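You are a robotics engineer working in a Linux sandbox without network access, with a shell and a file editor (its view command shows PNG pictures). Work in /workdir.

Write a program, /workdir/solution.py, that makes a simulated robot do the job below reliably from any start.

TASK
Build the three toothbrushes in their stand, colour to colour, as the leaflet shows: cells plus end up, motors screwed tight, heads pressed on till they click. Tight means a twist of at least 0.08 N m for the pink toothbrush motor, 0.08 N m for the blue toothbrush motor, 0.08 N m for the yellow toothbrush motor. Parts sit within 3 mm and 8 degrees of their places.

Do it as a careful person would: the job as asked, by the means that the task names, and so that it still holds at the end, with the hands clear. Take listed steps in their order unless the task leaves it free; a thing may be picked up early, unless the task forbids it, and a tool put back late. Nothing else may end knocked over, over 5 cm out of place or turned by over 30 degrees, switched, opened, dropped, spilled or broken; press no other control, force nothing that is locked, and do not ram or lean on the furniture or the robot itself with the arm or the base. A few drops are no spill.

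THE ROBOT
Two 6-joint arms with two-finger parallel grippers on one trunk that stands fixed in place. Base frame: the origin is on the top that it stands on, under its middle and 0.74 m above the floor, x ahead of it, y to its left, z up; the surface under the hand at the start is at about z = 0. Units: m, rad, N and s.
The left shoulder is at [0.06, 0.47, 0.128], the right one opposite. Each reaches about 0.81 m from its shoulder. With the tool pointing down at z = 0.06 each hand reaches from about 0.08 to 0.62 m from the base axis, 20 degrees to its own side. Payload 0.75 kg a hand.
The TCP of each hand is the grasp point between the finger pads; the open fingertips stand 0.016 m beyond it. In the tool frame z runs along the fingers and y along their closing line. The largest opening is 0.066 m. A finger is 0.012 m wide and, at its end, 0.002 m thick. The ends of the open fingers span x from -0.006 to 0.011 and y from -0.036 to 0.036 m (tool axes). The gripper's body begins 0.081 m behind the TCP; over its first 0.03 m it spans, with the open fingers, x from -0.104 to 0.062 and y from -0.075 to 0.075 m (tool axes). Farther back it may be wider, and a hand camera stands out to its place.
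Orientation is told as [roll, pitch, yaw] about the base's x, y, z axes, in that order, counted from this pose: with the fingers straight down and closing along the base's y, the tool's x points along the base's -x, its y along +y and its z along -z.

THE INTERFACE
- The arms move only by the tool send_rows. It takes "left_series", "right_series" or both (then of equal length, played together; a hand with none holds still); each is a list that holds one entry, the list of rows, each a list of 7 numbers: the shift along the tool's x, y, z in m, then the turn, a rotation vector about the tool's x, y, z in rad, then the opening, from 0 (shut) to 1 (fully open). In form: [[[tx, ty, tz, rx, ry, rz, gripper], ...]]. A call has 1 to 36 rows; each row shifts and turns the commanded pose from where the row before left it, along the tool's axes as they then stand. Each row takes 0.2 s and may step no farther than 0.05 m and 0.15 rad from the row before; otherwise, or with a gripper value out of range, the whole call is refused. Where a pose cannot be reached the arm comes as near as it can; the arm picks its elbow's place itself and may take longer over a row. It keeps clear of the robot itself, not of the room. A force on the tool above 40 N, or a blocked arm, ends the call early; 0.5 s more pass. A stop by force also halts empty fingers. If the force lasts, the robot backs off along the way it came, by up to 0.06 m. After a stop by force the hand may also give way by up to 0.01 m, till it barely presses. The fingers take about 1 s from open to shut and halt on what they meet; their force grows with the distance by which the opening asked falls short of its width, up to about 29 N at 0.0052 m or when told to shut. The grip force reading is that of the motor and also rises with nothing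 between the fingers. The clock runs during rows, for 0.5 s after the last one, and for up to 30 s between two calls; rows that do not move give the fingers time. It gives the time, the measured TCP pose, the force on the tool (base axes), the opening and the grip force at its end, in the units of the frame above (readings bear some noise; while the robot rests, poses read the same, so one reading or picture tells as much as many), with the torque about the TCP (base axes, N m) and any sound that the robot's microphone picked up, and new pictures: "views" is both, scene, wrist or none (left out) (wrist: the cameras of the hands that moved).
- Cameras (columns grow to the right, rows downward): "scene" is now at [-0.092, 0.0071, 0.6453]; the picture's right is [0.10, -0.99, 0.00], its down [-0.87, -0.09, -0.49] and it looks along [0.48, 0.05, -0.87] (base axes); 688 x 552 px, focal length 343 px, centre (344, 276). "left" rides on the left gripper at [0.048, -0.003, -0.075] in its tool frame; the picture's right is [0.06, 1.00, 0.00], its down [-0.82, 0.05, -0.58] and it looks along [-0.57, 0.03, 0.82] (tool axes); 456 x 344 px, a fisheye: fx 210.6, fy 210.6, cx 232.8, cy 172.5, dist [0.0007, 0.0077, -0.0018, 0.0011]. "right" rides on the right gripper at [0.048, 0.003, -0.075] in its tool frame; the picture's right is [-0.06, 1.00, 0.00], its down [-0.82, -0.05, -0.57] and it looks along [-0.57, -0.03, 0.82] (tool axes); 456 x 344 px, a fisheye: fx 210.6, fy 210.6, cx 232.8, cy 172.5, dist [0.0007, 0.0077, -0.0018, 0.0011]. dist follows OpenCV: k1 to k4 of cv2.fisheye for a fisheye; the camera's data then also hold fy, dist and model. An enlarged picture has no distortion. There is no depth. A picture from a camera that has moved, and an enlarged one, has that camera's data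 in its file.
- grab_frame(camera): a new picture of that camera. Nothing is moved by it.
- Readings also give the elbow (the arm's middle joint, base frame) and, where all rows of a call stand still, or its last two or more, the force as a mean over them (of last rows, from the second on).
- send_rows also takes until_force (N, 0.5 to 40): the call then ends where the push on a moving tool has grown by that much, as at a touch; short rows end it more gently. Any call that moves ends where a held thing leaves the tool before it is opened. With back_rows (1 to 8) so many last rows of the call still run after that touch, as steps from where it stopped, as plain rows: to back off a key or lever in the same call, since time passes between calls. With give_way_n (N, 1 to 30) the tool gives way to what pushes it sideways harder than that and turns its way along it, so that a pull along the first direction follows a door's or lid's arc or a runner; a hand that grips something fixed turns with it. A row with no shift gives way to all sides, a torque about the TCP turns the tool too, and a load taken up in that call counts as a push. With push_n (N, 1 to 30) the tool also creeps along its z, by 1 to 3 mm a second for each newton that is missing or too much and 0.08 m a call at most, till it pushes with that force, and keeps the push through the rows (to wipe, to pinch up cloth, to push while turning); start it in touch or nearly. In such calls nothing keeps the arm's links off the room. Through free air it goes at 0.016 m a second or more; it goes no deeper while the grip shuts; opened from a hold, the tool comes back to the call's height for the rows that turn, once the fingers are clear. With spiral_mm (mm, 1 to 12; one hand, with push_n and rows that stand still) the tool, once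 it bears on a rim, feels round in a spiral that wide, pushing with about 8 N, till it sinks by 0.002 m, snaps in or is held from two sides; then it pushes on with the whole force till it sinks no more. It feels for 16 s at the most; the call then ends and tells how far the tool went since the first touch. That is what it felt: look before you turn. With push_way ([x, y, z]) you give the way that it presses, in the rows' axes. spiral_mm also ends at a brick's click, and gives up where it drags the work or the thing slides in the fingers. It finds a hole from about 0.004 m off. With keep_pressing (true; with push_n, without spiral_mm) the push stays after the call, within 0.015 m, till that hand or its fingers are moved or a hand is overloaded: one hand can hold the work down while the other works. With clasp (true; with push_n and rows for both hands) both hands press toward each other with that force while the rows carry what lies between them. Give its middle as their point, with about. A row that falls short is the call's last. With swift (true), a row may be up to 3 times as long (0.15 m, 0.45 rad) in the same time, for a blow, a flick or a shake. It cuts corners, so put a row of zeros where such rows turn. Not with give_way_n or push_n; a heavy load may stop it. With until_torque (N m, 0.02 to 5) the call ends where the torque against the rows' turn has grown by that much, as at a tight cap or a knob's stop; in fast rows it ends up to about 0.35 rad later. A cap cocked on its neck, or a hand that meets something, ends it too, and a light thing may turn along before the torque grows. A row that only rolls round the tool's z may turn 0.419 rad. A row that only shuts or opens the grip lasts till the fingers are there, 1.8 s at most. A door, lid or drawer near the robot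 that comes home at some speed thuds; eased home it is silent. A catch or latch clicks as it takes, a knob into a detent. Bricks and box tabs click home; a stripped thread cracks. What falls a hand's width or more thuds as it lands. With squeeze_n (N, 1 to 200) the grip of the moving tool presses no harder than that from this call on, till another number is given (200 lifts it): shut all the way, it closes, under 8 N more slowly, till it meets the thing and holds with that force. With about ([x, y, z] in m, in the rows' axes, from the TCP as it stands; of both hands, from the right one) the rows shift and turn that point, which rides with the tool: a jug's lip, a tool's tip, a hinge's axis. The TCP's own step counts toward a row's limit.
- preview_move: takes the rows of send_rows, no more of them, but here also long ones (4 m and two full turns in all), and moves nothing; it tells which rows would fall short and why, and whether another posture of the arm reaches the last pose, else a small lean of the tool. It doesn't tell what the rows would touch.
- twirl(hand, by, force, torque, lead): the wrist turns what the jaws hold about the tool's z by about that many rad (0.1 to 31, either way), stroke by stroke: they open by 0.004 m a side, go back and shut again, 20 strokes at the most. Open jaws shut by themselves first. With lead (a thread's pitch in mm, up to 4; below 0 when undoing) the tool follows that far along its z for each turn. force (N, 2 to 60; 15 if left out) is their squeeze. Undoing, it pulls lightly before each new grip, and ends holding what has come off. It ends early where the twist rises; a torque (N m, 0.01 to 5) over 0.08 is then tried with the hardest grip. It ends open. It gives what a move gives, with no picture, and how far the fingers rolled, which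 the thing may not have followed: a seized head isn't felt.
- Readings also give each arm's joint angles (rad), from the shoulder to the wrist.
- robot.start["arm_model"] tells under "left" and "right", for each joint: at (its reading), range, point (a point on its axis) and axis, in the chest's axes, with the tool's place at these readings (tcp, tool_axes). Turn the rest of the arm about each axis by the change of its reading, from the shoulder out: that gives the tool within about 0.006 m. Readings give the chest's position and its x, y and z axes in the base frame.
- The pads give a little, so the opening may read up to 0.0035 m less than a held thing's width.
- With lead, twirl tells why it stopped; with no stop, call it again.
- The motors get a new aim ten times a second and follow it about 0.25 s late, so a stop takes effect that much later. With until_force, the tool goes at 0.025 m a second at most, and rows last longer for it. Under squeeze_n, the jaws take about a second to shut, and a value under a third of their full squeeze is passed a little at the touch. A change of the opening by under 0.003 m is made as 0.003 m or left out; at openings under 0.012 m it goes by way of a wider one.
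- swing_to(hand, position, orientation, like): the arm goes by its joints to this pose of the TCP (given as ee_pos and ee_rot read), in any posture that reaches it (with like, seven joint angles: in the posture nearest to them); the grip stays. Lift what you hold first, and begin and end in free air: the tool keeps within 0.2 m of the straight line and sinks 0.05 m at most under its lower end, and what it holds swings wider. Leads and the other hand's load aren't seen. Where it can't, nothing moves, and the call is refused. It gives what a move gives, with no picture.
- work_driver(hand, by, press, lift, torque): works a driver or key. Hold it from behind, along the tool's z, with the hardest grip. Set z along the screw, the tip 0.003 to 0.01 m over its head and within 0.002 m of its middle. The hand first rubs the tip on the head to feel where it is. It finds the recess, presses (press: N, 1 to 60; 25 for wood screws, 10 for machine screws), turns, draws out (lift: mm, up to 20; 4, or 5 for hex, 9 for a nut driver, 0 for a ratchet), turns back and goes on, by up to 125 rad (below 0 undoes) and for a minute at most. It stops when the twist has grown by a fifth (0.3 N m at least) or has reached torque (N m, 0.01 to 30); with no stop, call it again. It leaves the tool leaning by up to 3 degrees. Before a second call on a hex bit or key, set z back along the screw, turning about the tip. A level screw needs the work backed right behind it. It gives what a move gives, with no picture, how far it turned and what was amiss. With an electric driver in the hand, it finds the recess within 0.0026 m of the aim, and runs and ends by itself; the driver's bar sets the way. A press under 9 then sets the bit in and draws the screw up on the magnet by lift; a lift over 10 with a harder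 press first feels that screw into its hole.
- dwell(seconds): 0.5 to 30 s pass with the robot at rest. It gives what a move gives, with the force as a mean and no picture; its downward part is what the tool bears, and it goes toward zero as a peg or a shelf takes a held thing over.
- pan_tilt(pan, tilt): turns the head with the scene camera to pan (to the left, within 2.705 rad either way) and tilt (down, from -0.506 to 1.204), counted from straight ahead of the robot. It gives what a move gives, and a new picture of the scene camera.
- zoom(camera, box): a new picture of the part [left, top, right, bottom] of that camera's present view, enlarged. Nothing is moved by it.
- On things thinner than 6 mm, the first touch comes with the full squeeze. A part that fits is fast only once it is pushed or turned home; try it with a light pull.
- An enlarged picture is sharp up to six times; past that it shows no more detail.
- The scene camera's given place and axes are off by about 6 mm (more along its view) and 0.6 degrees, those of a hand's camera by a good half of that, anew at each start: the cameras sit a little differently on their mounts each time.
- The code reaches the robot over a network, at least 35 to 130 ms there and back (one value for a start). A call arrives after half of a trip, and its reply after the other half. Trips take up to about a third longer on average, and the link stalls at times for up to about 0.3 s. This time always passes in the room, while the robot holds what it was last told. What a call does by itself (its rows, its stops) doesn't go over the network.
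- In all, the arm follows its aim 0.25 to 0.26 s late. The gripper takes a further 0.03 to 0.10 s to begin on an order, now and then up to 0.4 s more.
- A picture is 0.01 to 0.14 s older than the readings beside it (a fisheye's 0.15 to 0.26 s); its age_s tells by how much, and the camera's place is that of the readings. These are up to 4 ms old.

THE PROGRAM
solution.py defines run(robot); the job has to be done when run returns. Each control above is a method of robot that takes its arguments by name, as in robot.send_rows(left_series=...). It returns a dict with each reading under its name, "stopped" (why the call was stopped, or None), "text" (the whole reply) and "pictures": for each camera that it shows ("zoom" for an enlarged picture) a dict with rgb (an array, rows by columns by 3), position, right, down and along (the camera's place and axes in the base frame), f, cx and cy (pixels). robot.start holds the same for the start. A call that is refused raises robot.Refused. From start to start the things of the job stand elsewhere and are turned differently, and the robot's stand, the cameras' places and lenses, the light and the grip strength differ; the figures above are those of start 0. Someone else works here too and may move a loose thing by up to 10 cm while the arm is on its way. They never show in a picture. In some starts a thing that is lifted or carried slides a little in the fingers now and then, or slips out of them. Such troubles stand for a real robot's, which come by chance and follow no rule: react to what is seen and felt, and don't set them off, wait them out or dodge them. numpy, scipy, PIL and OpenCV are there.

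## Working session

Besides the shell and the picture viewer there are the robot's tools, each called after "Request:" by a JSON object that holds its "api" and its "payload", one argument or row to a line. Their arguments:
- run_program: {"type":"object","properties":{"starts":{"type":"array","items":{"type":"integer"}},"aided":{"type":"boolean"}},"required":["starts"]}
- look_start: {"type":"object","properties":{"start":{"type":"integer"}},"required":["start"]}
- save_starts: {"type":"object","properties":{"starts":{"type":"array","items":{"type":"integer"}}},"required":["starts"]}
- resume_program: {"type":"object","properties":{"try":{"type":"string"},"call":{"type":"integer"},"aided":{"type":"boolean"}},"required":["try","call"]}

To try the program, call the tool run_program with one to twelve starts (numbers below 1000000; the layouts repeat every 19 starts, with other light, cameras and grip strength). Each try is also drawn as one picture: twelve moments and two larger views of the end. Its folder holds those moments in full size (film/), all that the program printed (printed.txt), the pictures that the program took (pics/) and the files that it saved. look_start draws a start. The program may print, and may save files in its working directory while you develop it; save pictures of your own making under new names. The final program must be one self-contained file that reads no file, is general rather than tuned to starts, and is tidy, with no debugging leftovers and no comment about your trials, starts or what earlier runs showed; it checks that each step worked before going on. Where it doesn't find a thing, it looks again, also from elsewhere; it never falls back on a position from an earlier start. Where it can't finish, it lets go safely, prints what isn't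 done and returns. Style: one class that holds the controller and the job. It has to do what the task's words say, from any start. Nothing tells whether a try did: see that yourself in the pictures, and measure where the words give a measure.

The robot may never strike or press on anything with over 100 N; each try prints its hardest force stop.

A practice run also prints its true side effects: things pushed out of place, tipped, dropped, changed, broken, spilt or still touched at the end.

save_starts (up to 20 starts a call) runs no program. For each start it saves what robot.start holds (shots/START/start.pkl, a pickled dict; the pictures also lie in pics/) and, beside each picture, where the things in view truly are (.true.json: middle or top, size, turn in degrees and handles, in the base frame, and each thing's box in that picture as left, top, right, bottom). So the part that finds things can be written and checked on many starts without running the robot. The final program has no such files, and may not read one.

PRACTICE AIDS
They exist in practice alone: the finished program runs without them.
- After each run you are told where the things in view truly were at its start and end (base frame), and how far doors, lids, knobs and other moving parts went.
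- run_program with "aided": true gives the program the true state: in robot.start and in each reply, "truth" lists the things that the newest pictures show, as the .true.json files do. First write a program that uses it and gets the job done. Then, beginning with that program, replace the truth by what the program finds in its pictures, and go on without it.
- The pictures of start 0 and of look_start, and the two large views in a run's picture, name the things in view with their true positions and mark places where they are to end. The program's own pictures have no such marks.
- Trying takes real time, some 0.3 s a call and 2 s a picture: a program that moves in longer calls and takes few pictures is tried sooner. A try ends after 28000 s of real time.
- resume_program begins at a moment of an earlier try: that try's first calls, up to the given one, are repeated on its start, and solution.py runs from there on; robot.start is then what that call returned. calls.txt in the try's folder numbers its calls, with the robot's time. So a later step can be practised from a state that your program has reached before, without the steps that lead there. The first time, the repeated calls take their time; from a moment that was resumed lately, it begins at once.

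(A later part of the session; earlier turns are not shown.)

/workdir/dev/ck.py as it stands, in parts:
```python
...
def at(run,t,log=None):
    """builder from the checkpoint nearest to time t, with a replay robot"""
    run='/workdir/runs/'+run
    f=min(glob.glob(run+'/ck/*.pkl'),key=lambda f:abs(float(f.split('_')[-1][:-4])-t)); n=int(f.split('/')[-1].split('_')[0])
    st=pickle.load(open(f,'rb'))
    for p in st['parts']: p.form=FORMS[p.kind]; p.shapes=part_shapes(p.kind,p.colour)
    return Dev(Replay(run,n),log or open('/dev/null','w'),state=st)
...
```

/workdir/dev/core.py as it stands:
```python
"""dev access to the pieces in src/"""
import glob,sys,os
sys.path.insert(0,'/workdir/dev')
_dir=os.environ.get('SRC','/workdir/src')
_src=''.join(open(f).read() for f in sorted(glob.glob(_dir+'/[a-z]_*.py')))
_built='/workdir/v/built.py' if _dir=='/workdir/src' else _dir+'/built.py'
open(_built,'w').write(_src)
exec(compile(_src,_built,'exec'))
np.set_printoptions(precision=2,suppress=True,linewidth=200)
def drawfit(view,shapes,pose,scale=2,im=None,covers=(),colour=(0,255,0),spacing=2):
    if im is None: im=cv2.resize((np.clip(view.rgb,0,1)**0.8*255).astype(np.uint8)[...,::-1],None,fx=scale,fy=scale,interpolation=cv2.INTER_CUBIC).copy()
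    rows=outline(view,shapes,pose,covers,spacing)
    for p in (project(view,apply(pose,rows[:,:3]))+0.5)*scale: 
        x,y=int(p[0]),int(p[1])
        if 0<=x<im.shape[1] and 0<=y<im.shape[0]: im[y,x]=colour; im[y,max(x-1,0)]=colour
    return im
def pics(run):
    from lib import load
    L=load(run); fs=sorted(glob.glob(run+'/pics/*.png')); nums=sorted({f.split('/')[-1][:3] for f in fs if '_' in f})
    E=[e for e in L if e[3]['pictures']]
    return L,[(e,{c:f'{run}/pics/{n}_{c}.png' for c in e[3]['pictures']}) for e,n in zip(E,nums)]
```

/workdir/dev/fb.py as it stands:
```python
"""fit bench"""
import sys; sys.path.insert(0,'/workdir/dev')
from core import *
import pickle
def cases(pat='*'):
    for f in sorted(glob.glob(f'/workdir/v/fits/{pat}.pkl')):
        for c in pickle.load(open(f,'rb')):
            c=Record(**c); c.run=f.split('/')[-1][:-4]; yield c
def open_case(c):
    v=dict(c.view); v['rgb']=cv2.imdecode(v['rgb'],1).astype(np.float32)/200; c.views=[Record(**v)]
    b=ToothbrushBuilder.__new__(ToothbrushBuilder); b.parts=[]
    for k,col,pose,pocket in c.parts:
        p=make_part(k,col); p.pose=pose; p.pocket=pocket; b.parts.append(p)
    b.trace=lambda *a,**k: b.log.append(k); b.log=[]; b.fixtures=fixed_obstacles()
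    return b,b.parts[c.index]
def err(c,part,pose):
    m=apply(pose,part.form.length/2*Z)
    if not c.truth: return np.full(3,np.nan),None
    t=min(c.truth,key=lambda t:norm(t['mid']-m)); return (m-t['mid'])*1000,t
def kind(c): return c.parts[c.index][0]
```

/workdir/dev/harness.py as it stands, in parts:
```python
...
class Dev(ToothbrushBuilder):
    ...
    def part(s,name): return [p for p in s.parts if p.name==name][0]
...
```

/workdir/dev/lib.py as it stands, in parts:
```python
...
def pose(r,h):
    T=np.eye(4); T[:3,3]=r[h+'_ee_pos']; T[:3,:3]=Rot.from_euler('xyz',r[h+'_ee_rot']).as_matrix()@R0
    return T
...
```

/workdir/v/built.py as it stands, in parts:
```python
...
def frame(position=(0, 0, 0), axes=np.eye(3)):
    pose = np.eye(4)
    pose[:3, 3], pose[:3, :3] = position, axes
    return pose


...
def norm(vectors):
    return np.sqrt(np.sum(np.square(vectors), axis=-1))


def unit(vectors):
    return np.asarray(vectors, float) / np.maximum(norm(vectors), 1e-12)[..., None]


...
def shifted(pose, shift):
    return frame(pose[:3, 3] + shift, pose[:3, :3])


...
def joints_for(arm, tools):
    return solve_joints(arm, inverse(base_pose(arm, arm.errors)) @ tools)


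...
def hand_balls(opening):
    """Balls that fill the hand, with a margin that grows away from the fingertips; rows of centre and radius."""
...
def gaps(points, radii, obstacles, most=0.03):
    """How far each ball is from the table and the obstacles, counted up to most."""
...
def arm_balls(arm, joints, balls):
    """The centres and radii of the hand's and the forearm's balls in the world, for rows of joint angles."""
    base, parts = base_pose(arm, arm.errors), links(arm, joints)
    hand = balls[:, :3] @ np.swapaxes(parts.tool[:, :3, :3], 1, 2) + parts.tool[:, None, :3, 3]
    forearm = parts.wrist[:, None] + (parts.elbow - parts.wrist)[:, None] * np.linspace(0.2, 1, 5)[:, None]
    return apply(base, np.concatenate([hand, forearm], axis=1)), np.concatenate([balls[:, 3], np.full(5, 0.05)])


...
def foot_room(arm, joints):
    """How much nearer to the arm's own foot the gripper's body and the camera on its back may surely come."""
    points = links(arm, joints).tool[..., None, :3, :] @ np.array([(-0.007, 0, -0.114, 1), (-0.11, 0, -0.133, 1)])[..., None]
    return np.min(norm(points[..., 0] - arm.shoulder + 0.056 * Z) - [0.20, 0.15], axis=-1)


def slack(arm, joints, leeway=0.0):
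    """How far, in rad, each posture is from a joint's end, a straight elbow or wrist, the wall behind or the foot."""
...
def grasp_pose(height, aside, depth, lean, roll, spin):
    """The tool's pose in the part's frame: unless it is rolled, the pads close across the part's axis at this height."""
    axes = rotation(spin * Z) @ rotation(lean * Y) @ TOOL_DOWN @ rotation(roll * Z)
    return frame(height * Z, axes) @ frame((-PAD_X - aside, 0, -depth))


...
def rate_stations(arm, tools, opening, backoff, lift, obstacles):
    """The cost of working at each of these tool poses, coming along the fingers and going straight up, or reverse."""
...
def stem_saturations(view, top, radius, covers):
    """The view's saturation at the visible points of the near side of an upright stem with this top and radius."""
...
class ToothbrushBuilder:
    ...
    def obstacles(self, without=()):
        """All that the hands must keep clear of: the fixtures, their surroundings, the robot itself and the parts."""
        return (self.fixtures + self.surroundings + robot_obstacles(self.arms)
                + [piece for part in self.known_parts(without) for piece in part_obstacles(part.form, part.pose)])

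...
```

```bash
cd /workdir; export OMP_NUM_THREADS=1; cat > dev/u6.py <<'E'
from ck import *
b=at(sys.argv[1],float(sys.argv[2])); p=b.part(sys.argv[3])
for a in b.arms: a.barred=[]; a.shunned=[]
obst=b.obstacles([p]); R=[]
for arm in b.arms:
  P=[(h,aside,0.0135,np.radians(l),0,np.radians(s)) for h in (0.004,) for aside in (-.0024,0,.0024) for l in range(-180,180,6) for s in range(0,360,5)]
  P+=[(0.004,aside,d,np.pi/2,r,np.radians(s)) for aside in (-.003,0,.003) for d in (.0135,.017) for r in (np.pi/2,-np.pi/2) for s in range(0,360,5)]
  P=np.array(P); T=np.array([p.pose@grasp_pose(*q) for q in P])
  for w,m in ((.018,P[:,4]==0),(.008,P[:,4]!=0)):
    c=rate_stations(arm,T[m],w+.005,np.full(m.sum(),.04),.03,obst)
    for i in np.argsort(c)[:6]:
        if np.isfinite(c[i]):
            t=T[m][i]; ways=np.array([t@frame(-.04*k*Z) for k in (0,.25,.6,1)]+[shifted(t,.03*Z)]); J=joints_for(arm,ways); gap=gaps(*arm_balls(arm,J,hand_balls(w+.005)),obst,0.01); q=P[m][i]
            print(arm.name,f'w={w} cost {c[i]:.2f} aside {q[1]*1000:.1f} d {q[2]} lean {np.degrees(q[3]):.0f} spin {np.degrees(q[5]):.0f} tilt {np.degrees(np.arccos(-t[2,2])):.0f} cl {t[2,1]:.2f} foot {foot_room(arm,J).min()*1000:.0f} tips {gap[:,:18].min()*1000:.1f} clear {gap[:,18:].min()*1000:.1f} slack {slack(arm,J,1).min():.2f}')
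E
python3 dev/u6.py 029_start30 1179 "yellow ring"; echo; python3 dev/u6.py 029_start25 1131 "pink ring"; echo;  python3 dev/u6.py 029_start25 67 "pink ring"; echo;  python3 dev/u6.py 029_start25 330 "pink ring"
```

```text
right w=0.018 cost 4.44 aside -2.4 d 0.0135 lean -6 spin 90 tilt 6 cl 0.00 foot -19 tips 1.0 clear 0.9 slack 0.03
right w=0.018 cost 5.11 aside -2.4 d 0.0135 lean -12 spin 90 tilt 12 cl 0.00 foot -30 tips 0.3 clear 2.2 slack 0.00
right w=0.018 cost 5.28 aside 0.0 d 0.0135 lean -18 spin 90 tilt 18 cl 0.00 foot -39 tips 0.4 clear 2.3 slack 0.01
right w=0.018 cost 5.33 aside -2.4 d 0.0135 lean -12 spin 95 tilt 12 cl 0.00 foot -29 tips 0.3 clear 1.2 slack 0.02
right w=0.018 cost 5.52 aside -2.4 d 0.0135 lean -6 spin 85 tilt 6 cl 0.00 foot -19 tips 0.1 clear 0.1 slack 0.03
right w=0.018 cost 5.56 aside 2.4 d 0.0135 lean 6 spin 275 tilt 6 cl -0.00 foot -34 tips 1.0 clear -0.4 slack 0.03

left w=0.018 cost 3.76 aside 2.4 d 0.0135 lean 72 spin 200 tilt 27 cl -0.34 foot 334 tips 1.6 clear -0.6 slack 0.15
left w=0.018 cost 4.06 aside 0.0 d 0.0135 lean 72 spin 200 tilt 27 cl -0.34 foot 334 tips 0.9 clear -0.2 slack 0.15
left w=0.018 cost 4.54 aside 2.4 d 0.0135 lean 78 spin 155 tilt 28 cl 0.42 foot 228 tips 0.8 clear -1.3 slack 0.38
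left w=0.018 cost 4.91 aside -2.4 d 0.0135 lean 72 spin 200 tilt 27 cl -0.34 foot 334 tips 0.2 clear -0.7 slack 0.15
left w=0.018 cost 5.32 aside 2.4 d 0.0135 lean 84 spin 150 tilt 31 cl 0.50 foot 210 tips 0.1 clear -0.8 slack 0.18
right w=0.018 cost 2.60 aside 2.4 d 0.0135 lean 78 spin 205 tilt 28 cl -0.42 foot 196 tips 0.8 clear 4.7 slack 0.19
right w=0.018 cost 3.29 aside 2.4 d 0.0135 lean 72 spin 205 tilt 30 cl -0.42 foot 195 tips 0.7 clear 2.4 slack 0.25
right w=0.018 cost 3.55 aside 2.4 d 0.0135 lean 72 spin 200 tilt 27 cl -0.34 foot 209 tips 1.6 clear -0.6 slack 0.36
right w=0.018 cost 3.60 aside 0.0 d 0.0135 lean 78 spin 205 tilt 28 cl -0.42 foot 195 tips 0.4 clear 2.4 slack 0.19
right w=0.018 cost 3.84 aside 0.0 d 0.0135 lean 72 spin 200 tilt 27 cl -0.34 foot 209 tips 0.9 clear -0.2 slack 0.36
right w=0.018 cost 3.92 aside 2.4 d 0.0135 lean 84 spin 205 tilt 26 cl -0.42 foot 197 tips 1.0 clear 0.1 slack 0.16
right w=0.008 cost 3.66 aside 3.0 d 0.017 lean 90 spin 235 tilt 55 cl -0.00 foot 130 tips 3.0 clear 0.9 slack 0.04
right w=0.008 cost 3.84 aside 3.0 d 0.017 lean 90 spin 210 tilt 30 cl 0.00 foot 118 tips 3.2 clear -1.3 slack 0.04
right w=0.008 cost 4.47 aside 0.0 d 0.017 lean 90 spin 235 tilt 55 cl -0.00 foot 128 tips 2.9 clear -0.9 slack 0.03
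right w=0.008 cost 4.66 aside 3.0 d 0.0135 lean 90 spin 235 tilt 55 cl -0.00 foot 133 tips 2.4 clear -1.0 slack 0.04
right w=0.008 cost 5.10 aside -3.0 d 0.017 lean 90 spin 235 tilt 55 cl -0.00 foot 126 tips 2.7 clear -2.0 slack 0.02

left w=0.018 cost 3.05 aside 0.0 d 0.0135 lean -78 spin 15 tilt 20 cl 0.26 foot 323 tips 1.5 clear 0.1 slack 0.30
left w=0.018 cost 3.17 aside -2.4 d 0.0135 lean -78 spin 15 tilt 20 cl 0.26 foot 323 tips 2.3 clear -1.1 slack 0.31
left w=0.018 cost 3.24 aside -2.4 d 0.0135 lean -78 spin 20 tilt 24 cl 0.34 foot 333 tips 1.3 clear 0.7 slack 0.19
left w=0.018 cost 3.47 aside 2.4 d 0.0135 lean 72 spin 200 tilt 27 cl -0.34 foot 332 tips 1.2 clear 0.7 slack 0.16
left w=0.018 cost 3.68 aside 2.4 d 0.0135 lean 66 spin 195 tilt 29 cl -0.26 foot 324 tips 2.0 clear -1.5 slack 0.25
left w=0.018 cost 4.27 aside 2.4 d 0.0135 lean -84 spin 20 tilt 21 cl 0.34 foot 332 tips 1.0 clear -1.3 slack 0.21
right w=0.018 cost 3.05 aside 0.0 d 0.0135 lean -78 spin 15 tilt 20 cl 0.26 foot 222 tips 1.5 clear 0.1 slack 0.45
right w=0.018 cost 3.09 aside -2.4 d 0.0135 lean -78 spin 20 tilt 24 cl 0.34 foot 208 tips 1.3 clear 0.7 slack 0.32
right w=0.018 cost 3.17 aside -2.4 d 0.0135 lean -78 spin 15 tilt 20 cl 0.26 foot 222 tips 2.3 clear -1.1 slack 0.45
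right w=0.018 cost 3.29 aside 2.4 d 0.0135 lean 72 spin 200 tilt 27 cl -0.34 foot 208 tips 1.2 clear 0.7 slack 0.37
right w=0.018 cost 3.50 aside 2.4 d 0.0135 lean 78 spin 205 tilt 28 cl -0.42 foot 194 tips 0.4 clear 2.6 slack 0.20
right w=0.018 cost 3.69 aside 2.4 d 0.0135 lean 66 spin 195 tilt 29 cl -0.26 foot 223 tips 2.0 clear -1.5 slack 0.55
right w=0.008 cost 4.40 aside 3.0 d 0.017 lean 90 spin 210 tilt 30 cl -0.02 foot 116 tips 1.2 clear -0.3 slack 0.03

left w=0.018 cost 3.22 aside 2.4 d 0.0135 lean 72 spin 200 tilt 27 cl -0.34 foot 334 tips 1.2 clear 1.5 slack 0.15
left w=0.018 cost 4.63 aside 0.0 d 0.0135 lean 72 spin 200 tilt 27 cl -0.34 foot 335 tips 0.4 clear -0.5 slack 0.14
right w=0.018 cost 2.99 aside 2.4 d 0.0135 lean 72 spin 200 tilt 27 cl -0.34 foot 209 tips 1.2 clear 1.5 slack 0.38
right w=0.018 cost 3.49 aside 2.4 d 0.0135 lean 78 spin 205 tilt 28 cl -0.42 foot 195 tips 0.4 clear 2.6 slack 0.20
right w=0.018 cost 3.56 aside 2.4 d 0.0135 lean 84 spin 205 tilt 26 cl -0.42 foot 196 tips 0.6 clear 2.0 slack 0.17
right w=0.018 cost 3.72 aside 0.0 d 0.0135 lean 84 spin 205 tilt 26 cl -0.42 foot 196 tips 0.3 clear 2.2 slack 0.17
right w=0.018 cost 4.39 aside 0.0 d 0.0135 lean 72 spin 200 tilt 27 cl -0.34 foot 209 tips 0.4 clear -0.5 slack 0.38
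right w=0.018 cost 4.41 aside 2.4 d 0.0135 lean 72 spin 205 tilt 31 cl -0.42 foot 195 tips 0.2 clear 0.3 slack 0.27
right w=0.008 cost 4.17 aside 3.0 d 0.017 lean 90 spin 210 tilt 30 cl -0.02 foot 117 tips 1.2 clear 0.1 slack 0.03
right w=0.008 cost 4.58 aside 0.0 d 0.017 lean 90 spin 210 tilt 30 cl -0.02 foot 119 tips 1.2 clear -1.0 slack 0.04
```

```bash
cd /workdir; for r in runs/029_*; do echo $r; grep -E "(refit|load) part=[a-z]+ head" $r/trace.txt | sed -E 's/.*(refit|load) part=([a-z]+) head.*mid=\[ *([-0-9.]+) +([-0-9.]+) +([-0-9.]+) *\] spin=([-0-9.e]+) tilt=([0-9.e-]+) true=.*\]y([-0-9.]+)t([0-9]+).*/\1 \2 z\5 s\6 T\8/' | awk '{printf "%s:%s(%.0f|%.0f) ", substr($1,1,1), substr($2,1,1), substr($4,2), substr($5,2)+90} END{print ""}'; done
```

```text
runs/029_start20
r:b(-1|0) l:b(-0|-1) r:b(-3|-3) r:y(-0|0) l:y(-3|-2) r:y(-1|-1) r:p(0|0) l:p(-3|-2) r:p(-1|-1) 
runs/029_start23
r:b(0|0) l:b(0|0) r:b(-2|-2) r:p(-0|0) l:p(-2|-1) r:p(-0|0) r:y(0|0) l:y(-5|-2) r:y(0|1) 
runs/029_start24
r:b(-0|0) l:b(-2|-2) l:b(-2|-2) r:b(-2|-2) r:p(-0|0) l:p(-3|-3) l:p(5|-3) r:p(-2|-2) r:y(0|0) l:y(-4|-2) r:y(-0|0) 
runs/029_start25

runs/029_start26
r:b(0|0) l:b(-6|-2) l:b(-2|2) l:b(-2|2) r:b(1|2) r:p(-0|0) l:p(-2|-2) r:p(-2|-2) r:y(-1|0) l:y(-4|-2) r:y(1|0) 
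runs/029_start27
r:b(-0|0) l:b(-1|-2) r:b(-3|-3) r:p(-0|0) l:p(-2|-2) r:p(-2|-2) r:y(0|0) l:y(-2|-2) r:y(-2|-2) 
runs/029_start29
r:b(-0|0) l:b(-1|-1) l:b(-2|-2) r:b(-2|-2) r:p(-0|0) l:p(-2|-2) r:p(-2|-2) r:y(0|0) l:y(-4|-2) r:y(-0|0) 
runs/029_start30

runs/029_start32
r:b(1|0) l:b(-2|-4) r:b(-2|-4) r:y(-0|0) l:y(-2|-2) r:y(-1|-2) r:p(1|0) l:p(-6|-8) l:p(-6|-8) r:p(-7|-8) 
runs/029_start33
r:b(0|0) l:b(-2|-2) l:b(-1|-2) r:b(-1|-1) r:p(-0|0) l:p(-2|-2) r:p(-2|-1) r:y(-1|0) l:y(-2|-1) r:y(-1|0) 
runs/029_start35
r:b(0|0) l:b(-2|-2) r:b(-2|-2) r:y(-0|0) l:y(-2|-2) r:y(-2|-2) r:p(0|0) l:p(-2|-2) r:p(-3|-2) 
runs/029_start36
r:b(-0|0) l:b(-0|1) r:b(-2|-2) r:p(-0|0) l:p(-1|-2) r:p(-2|-2) r:y(0|0) l:y(-4|-2) r:y(-1|0) 
```

```bash
cd /workdir; n=$(grep -n "MOVE part=pink head" runs/029_start32/trace.txt | head -1 | cut -d: -f1); tail -n +$n runs/029_start32/trace.txt | sed -E 's/ +/ /g' | grep -v -E "look|EXTRA" | cut -c1-230; for r in runs/029_*; do grep -E "load part=[a-z]+ head" -B30 $r/trace.txt | grep -E "MOVE part=[a-z]+ head" | awk '{printf "%s %s %s %s | ", $4,$6,$7,$8} END{print ""}'; done
```

```text
1093.4 #557 MOVE part=pink head arm=left cost=1.26 lean=36 w=14 pocket=0 goal=[ 0. 62. 155.5]
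1099.6 #558 travelled arm=right lack=0.32 n=0 d=[ 0.1 -0.2 0.7 -3.4 -1.6 2.2] trim=[ 0.2 2.5 -0.8 1.7 0.4 -1.5]
1105.8 #559 travelled arm=left lack=-1.88 n=1 d=[ 0.8 0.2 -1.1 4.2 -4.9 -1.9] trim=[ 0.6 1. 0.4 0.3 1.1 -2.3]
1105.8 #561 refit part=pink head hits=197 share=0.669 d=[ 0.1 0.2 0. -0.6 0.5 7.8] mid=[ 0.5 -190.8 51.9] spin=0.963 tilt=0.484 true=[ -2. -191. 52.]y-90.0t0 pic=75
1105.8 #561 rerated costs=[2.8 2.9] change=[ 0.1 0.2 0. -0.6 0.5 7.8]
1111.2 #566 homed log=[1.2 1.5 1.2 0.6] d=[ 0.5 -0.1 1.2]
1113.4 #567 near d=[-0.2 0.1 0.4 0.7 -1.6 -3.4] op=30.4
1115.1 #569 homed log=[1.7 0.2] d=[-0.1 0.3 0.2]
1117.0 #571 shut op=12.5 d=[-1.8 0.7 -2.1 1.3 5.9 -5.4]
1136.3 #575 travelled arm=left lack=5.15 n=17 d=[ 0.6 1. -1.7 3.8 5.7 -4.5] trim=[ 3. -0.3 3.5 -0.3 1.7 3. ]
1136.3 #577 load part=pink head hits=92.2 share=0.401 d=[ 0.3 0. -0.5 54.4 2.7 41.9] mid=[ 0. 66.3 216.5] spin=-6.04 tilt=2.3 true=[ -4. 65. 217.]y-98.0t2 pic=76
1136.3 #577 load part=pink head hits=91.7 share=0.395 d=[ 0.3 0. -0.5 53.9 3.3 41. ] mid=[ 0. 66.3 216.5] spin=-5.98 tilt=2.3 true=[ -4. 65. 217.]y-98.0t2 pic=77
1136.3 #577 stack top=pink ring hits=54.2 share=0.596 at=[ 1.1 62.9 155.2] axis=[2.8 2.3] pic=78
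1136.3 #577 room room=[2.2] slack=[0.4]
1141.4 #583 homed log=[0.6 1.1 0.7 0.6 0.9 0.5] d=[0.5 0.1 0.7]
1142.2 #584 sunk at=[ 2. 62.7 164.7] F=[-0.1 1.2 1.1]
1143.0 #585 lower f=3 d=[ 0.5 0.3 11.9] F=[ 0.1 -3.8 2.9] click=False
1143.8 #586 lower f=3 d=[-0.2 -0.1 9.6] F=[0.1 0.4 4.1] click=False
1144.6 #587 lower f=3 d=[-0.3 -0.6 8.8] F=[ 0.8 -0.4 7. ] click=False
1145.4 #588 lower f=3 d=[ 0.9 -0.7 8.6] F=[-0.4 1.1 7.3] click=False
1146.2 #589 lower f=6 d=[ 0.3 -1.4 7.8] F=[ 0.5 -1.1 11.2] click=False
1147.2 #590 lower f=6 d=[ 0.9 -0.6 7.4] F=[ 0.4 -0.8 10.7] click=False
1148.0 #591 lower f=9 d=[ 1. -1.1 6.9] F=[-0.3 1. 12.2] click=False
1148.8 #592 lower f=12 d=[0.4 0.5 2.9] F=[ 0.2 -1.3 12.4] click=True
1150.5 #594 opened d=[ 0.6 0.1 0.3 1. -3.8 -1.3] foot=[ 1.4 63. 154.5]
1153.0 #597 refit part=pink head hits=185 share=0.631 d=[ 0.8 1.1 -0.2 -5.4 4.3 -115.8] mid=[ 1. 63.3 192.8] spin=-6.63 tilt=0.397 true=[ -2. 62. 193.]y-98.0t0 pic=79
1156.5 #598 travelled arm=left lack=-3.7 n=0 d=[-1.5 -0.7 -0.6 -4.3 3.7 0. ] trim=[1.6 0.8 1.6 0.1 1.4 2. ]
part=blue arm=right cost=0.675 lean=24 | part=yellow arm=right cost=1.63 lean=12 | part=pink arm=left cost=0.636 lean=24 | 
part=blue arm=right cost=0.523 lean=24 | part=pink arm=right cost=1.59 lean=12 | part=yellow arm=right cost=0.37 lean=12 | 
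part=blue arm=right cost=0.478 lean=12 | part=pink arm=right cost=1.65 lean=12 | part=yellow arm=right cost=0.384 lean=12 | 

part=blue arm=right cost=0.484 lean=12 | part=pink arm=right cost=1.58 lean=12 | part=yellow arm=right cost=0.379 lean=12 | 
part=blue arm=right cost=0.506 lean=12 | part=pink arm=right cost=1.8 lean=12 | part=yellow arm=right cost=0.437 lean=12 | 
part=blue arm=right cost=0.483 lean=12 | part=pink arm=right cost=1.63 lean=12 | part=yellow arm=right cost=0.433 lean=12 | 

part=blue arm=right cost=0.515 lean=12 | part=yellow arm=right cost=0.916 lean=12 | part=pink arm=left cost=1.26 lean=36 | 
part=blue arm=right cost=0.501 lean=24 | part=pink arm=right cost=1.72 lean=12 | part=yellow arm=right cost=0.394 lean=12 | 
part=blue arm=right cost=0.483 lean=12 | part=yellow arm=right cost=0.912 lean=36 | part=pink arm=right cost=1.29 lean=24 | 
part=blue arm=right cost=0.437 lean=12 | part=pink arm=right cost=1.53 lean=12 | part=yellow arm=right cost=0.38 lean=12 | 
```

```bash
cd /workdir; grep -h -E " load " runs/029_*/trace.txt | awk '{split($7,a,"="); k=$5; s[k]=s[k]" "substr(a[2],1,4)} END{for(k in s) print k, s[k]}' | while read k rest; do echo $k $(echo $rest | tr ' ' '\n' | sort -n | head -12 | tr '\n' ' '); done; for r in runs/029_*; do grep -E " load " $r/trace.txt | sed -E 's/ +/ /g; s/^ //' | awk -v r=$r '{split($7,a,"="); if (a[2]<0.5) print r, $0}' | sed -E 's/ d=\[[^]]*\]//' | cut -c10-190; done
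```

```text
cell 0.23 0.25 0.45 0.45 0.47 0.51 0.52 0.53 0.54 0.54 0.55 0.57
motor 0.56 0.58 0.59 0.62 0.63 0.64 0.64 0.64 0.64 0.65 0.65 0.65
ring 0.63 0.64 0.64 0.65 0.66 0.66 0.67 0.67 0.67 0.68 0.68 0.68
head 0.22 0.36 0.38 0.39 0.40 0.40 0.41 0.41 0.42 0.44 0.45 0.49
handle 0.61 0.64 0.66 0.68 0.71 0.72 0.72 0.72 0.73 0.73 0.74 0.75
start20 299.2 #182 load part=dry cell hits=47.3 share=0.233 mid=[-199.5 80.1 27.5] spin=-121 tilt=89.7 true=[-200. 80. 28.]y-90.0t91 pic=16
start20 299.2 #182 load part=dry cell hits=43.8 share=0.255 mid=[-207.8 79.3 17.7] spin=180 tilt=82.3 true=[-200. 80. 28.]y-90.0t91 pic=17
start20 1542.0 #822 load part=pink head hits=132 share=0.495 mid=[ -0.3 66.6 218.2] spin=-2.88 tilt=2.66 true=[ -3. 66. 219.]y-92.0t3 pic=92
start23 193.8 #154 load part=dry cell hits=74.7 share=0.47 mid=[ -1.4 63.2 131.6] spin=-0.189 tilt=0.735 true=[ -2. 63. 132.]y70.0t1 pic=12
start24 1250.3 #639 load part=blue head hits=136 share=0.405 mid=[ -1.5 -1.6 221. ] spin=-1.61 tilt=1.04 true=[ -4. -2. 220.]y-92.0t1 pic=70
start24 1250.3 #639 load part=blue head hits=130 share=0.385 mid=[ -1.5 -1.5 221.2] spin=-1.66 tilt=1.05 true=[ -4. -2. 220.]y-92.0t1 pic=71
start24 1283.8 #668 load part=pink head hits=149 share=0.425 mid=[ -0.2 59.4 223.1] spin=-3.49 tilt=1.61 true=[ -3. 59. 223.]y-93.0t2 pic=75
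start24 1283.8 #668 load part=pink head hits=84.5 share=0.225 mid=[ 0.7 61.5 227.9] spin=5.23 tilt=1.88 true=[ -3. 59. 223.]y-93.0t2 pic=76
start26 1143.8 #575 load part=blue head hits=156 share=0.458 mid=[ -1.4 -1.3 219.1] spin=-6.06 tilt=1.11 true=[ -4. -1. 219.]y-92.0t0 pic=75
start26 1145.3 #578 load part=blue head hits=141 share=0.418 mid=[ -0.1 -1.5 219.4] spin=-2.19 tilt=1.32 true=[ -3. -2. 219.]y-88.0t1 pic=77
start26 1145.3 #578 load part=blue head hits=139 share=0.413 mid=[ -0.1 -1.5 219.4] spin=-2.22 tilt=1.32 true=[ -3. -2. 219.]y-88.0t1 pic=78
start32 1136.3 #577 load part=pink head hits=92.2 share=0.401 mid=[ 0. 66.3 216.5] spin=-6.04 tilt=2.3 true=[ -4. 65. 217.]y-98.0t2 pic=76
start32 1136.3 #577 load part=pink head hits=91.7 share=0.395 mid=[ 0. 66.3 216.5] spin=-5.98 tilt=2.3 true=[ -4. 65. 217.]y-98.0t2 pic=77
start33 1127.3 #574 load part=blue head hits=157 share=0.447 mid=[ -1.3 -0.7 218.3] spin=-1.63 tilt=2.44 true=[ -5. -1. 218.]y-92.0t3 pic=77
start33 1127.3 #574 load part=blue head hits=126 share=0.36 mid=[ -0.3 -0.9 218.5] spin=-1.41 tilt=3.11 true=[ -5. -1. 218.]y-92.0t3 pic=78
start36 224.4 #187 load part=dry cell hits=74.9 share=0.454 mid=[ 0. 61. 133.7] spin=-0.0599 tilt=4.31 true=[ 0. 60. 132.]y93.0t3 pic=16
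start36 225.8 #190 load part=dry cell hits=78.9 share=0.453 mid=[ 1.4 62.9 132.2] spin=0.083 tilt=1.57 true=[ 1. 62. 130.]y93.0t1 pic=18
start36 1197.6 #690 load part=pink head hits=170 share=0.492 mid=[ -2.7 58.4 217.5] spin=-1.2 tilt=1.58 true=[ -6. 58. 218.]y-92.0t2 pic=86
```

```bash
cd /workdir; export OMP_NUM_THREADS=1; cat > dev/w5.py <<'E'
from fb import *
out={}
for c in cases():
    if c.what=='refit' and kind(c) in('cell','handle'):
        k,col,pose,pocket=c.parts[c.index]
        if norm(pose[:2,3]-[0,round(pose[1,3]/0.062)*0.062])<0.006 and abs(pose[1,3])<0.07 and pose[2,3]>0.02:
            b,p=open_case(c); y=round(pose[1,3]/0.062)*0.062; v=c.views[0]
            s=stem_saturations(v,np.array([0,y,0.109]),0.003,[])
            ray=unit(v.pose[:3,3]-[0,y,.1])
            out.setdefault(k,[]).append((np.median(s),np.percentile(s,80),np.degrees(np.arccos(ray[2])),y))
for k,v in out.items(): print(k,len(v)); print(np.array(sorted(v)).T)
E
python3 dev/w5.py
```

```text
handle 36
[[ 0.16  0.21  0.48  0.56  0.64  0.67  0.73  0.9   0.94  0.96  0.97  0.97  0.98  1.    1.    1.    1.    1.    1.    1.    1.    1.    1.    1.    1.    1.    1.    1.    1.    1.    1.    1.
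   1.    1.    1.    1.  ]
 [ 0.17  0.29  0.79  0.68  0.82  0.75  0.79  1.    1.    1.    1.    1.    1.    1.    1.    1.    1.    1.    1.    1.    1.    1.    1.    1.    1.    1.    1.    1.    1.    1.    1.    1.
   1.    1.    1.    1.  ]
 [79.53 38.23 38.71 38.55 37.45 38.09 35.24 30.34 24.02 22.93 23.27 23.02 24.7   3.93  9.59 23.22 23.13 22.23 22.05 21.64 23.77 23.51 21.84 22.8  22.23 23.1  22.58 21.33 22.96 21.16 22.97 22.55
  23.67 22.85 25.51 24.14]
 [ 0.    0.   -0.06 -0.06 -0.06 -0.06 -0.06  0.    0.06  0.    0.06  0.06  0.06  0.    0.    0.06 -0.06  0.06  0.06  0.    0.    0.06 -0.06  0.    0.    0.   -0.06  0.    0.06  0.06 -0.06  0.06
   0.06 -0.06 -0.06 -0.06]]
```

```bash
cd /workdir; export OMP_NUM_THREADS=1; sed -i "s/if c.what=='refit' and kind(c) in('cell','handle'):/if c.what in('refit','stack') and kind(c) in('cell','handle') and (c.what=='refit' or not c.held):/" dev/w5.py; python3 dev/w5.py
```

```text
handle 36
[[ 0.16  0.21  0.48  0.56  0.64  0.67  0.73  0.9   0.94  0.96  0.97  0.97  0.98  1.    1.    1.    1.    1.    1.    1.    1.    1.    1.    1.    1.    1.    1.    1.    1.    1.    1.    1.
   1.    1.    1.    1.  ]
 [ 0.17  0.29  0.79  0.68  0.82  0.75  0.79  1.    1.    1.    1.    1.    1.    1.    1.    1.    1.    1.    1.    1.    1.    1.    1.    1.    1.    1.    1.    1.    1.    1.    1.    1.
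   1.    1.    1.    1.  ]
 [79.53 38.23 38.71 38.55 37.45 38.09 35.24 30.34 24.02 22.93 23.27 23.02 24.7   3.93  9.59 23.22 23.13 22.23 22.05 21.64 23.77 23.51 21.84 22.8  22.23 23.1  22.58 21.33 22.96 21.16 22.97 22.55
  23.67 22.85 25.51 24.14]
 [ 0.    0.   -0.06 -0.06 -0.06 -0.06 -0.06  0.    0.06  0.    0.06  0.06  0.06  0.    0.    0.06 -0.06  0.06  0.06  0.    0.    0.06 -0.06  0.    0.    0.   -0.06  0.    0.06  0.06 -0.06  0.06
   0.06 -0.06 -0.06 -0.06]]
cell 32
[[ 0.03  0.04  0.04  0.05  0.05  0.05  0.05  0.05  0.05  0.06  0.06  0.06  0.07  0.08  0.09  0.09  0.09  0.09  0.1   0.11  0.12  0.12  0.13  0.14  0.15  0.15  0.16  0.16  0.17  0.2   0.26  0.52]
 [ 0.07  0.06  0.06  0.06  0.07  0.08  0.1   0.07  0.08  0.09  0.08  0.1   0.09  0.16  0.11  0.12  0.15  0.24  0.15  0.35  0.15  0.16  0.18  0.17  0.18  0.22  0.21  0.21  0.24  0.25  0.32  0.62]
 [19.46  7.29 18.65  6.24 20.51 17.99 18.74 17.53 19.55 18.45 18.79 18.76 17.15 19.48  6.75 19.55 19.13 19.2  17.97 18.83 18.52 19.23 17.11 22.83 16.2  18.41 18.19 18.17 17.98 17.69 18.18  6.09]
 [ 0.06  0.06  0.06  0.    0.    0.06  0.06  0.    0.   -0.06  0.06  0.    0.    0.    0.06 -0.06  0.    0.06  0.06  0.    0.   -0.06 -0.06 -0.06 -0.06  0.06 -0.06  0.06  0.   -0.06 -0.06  0.  ]]
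```

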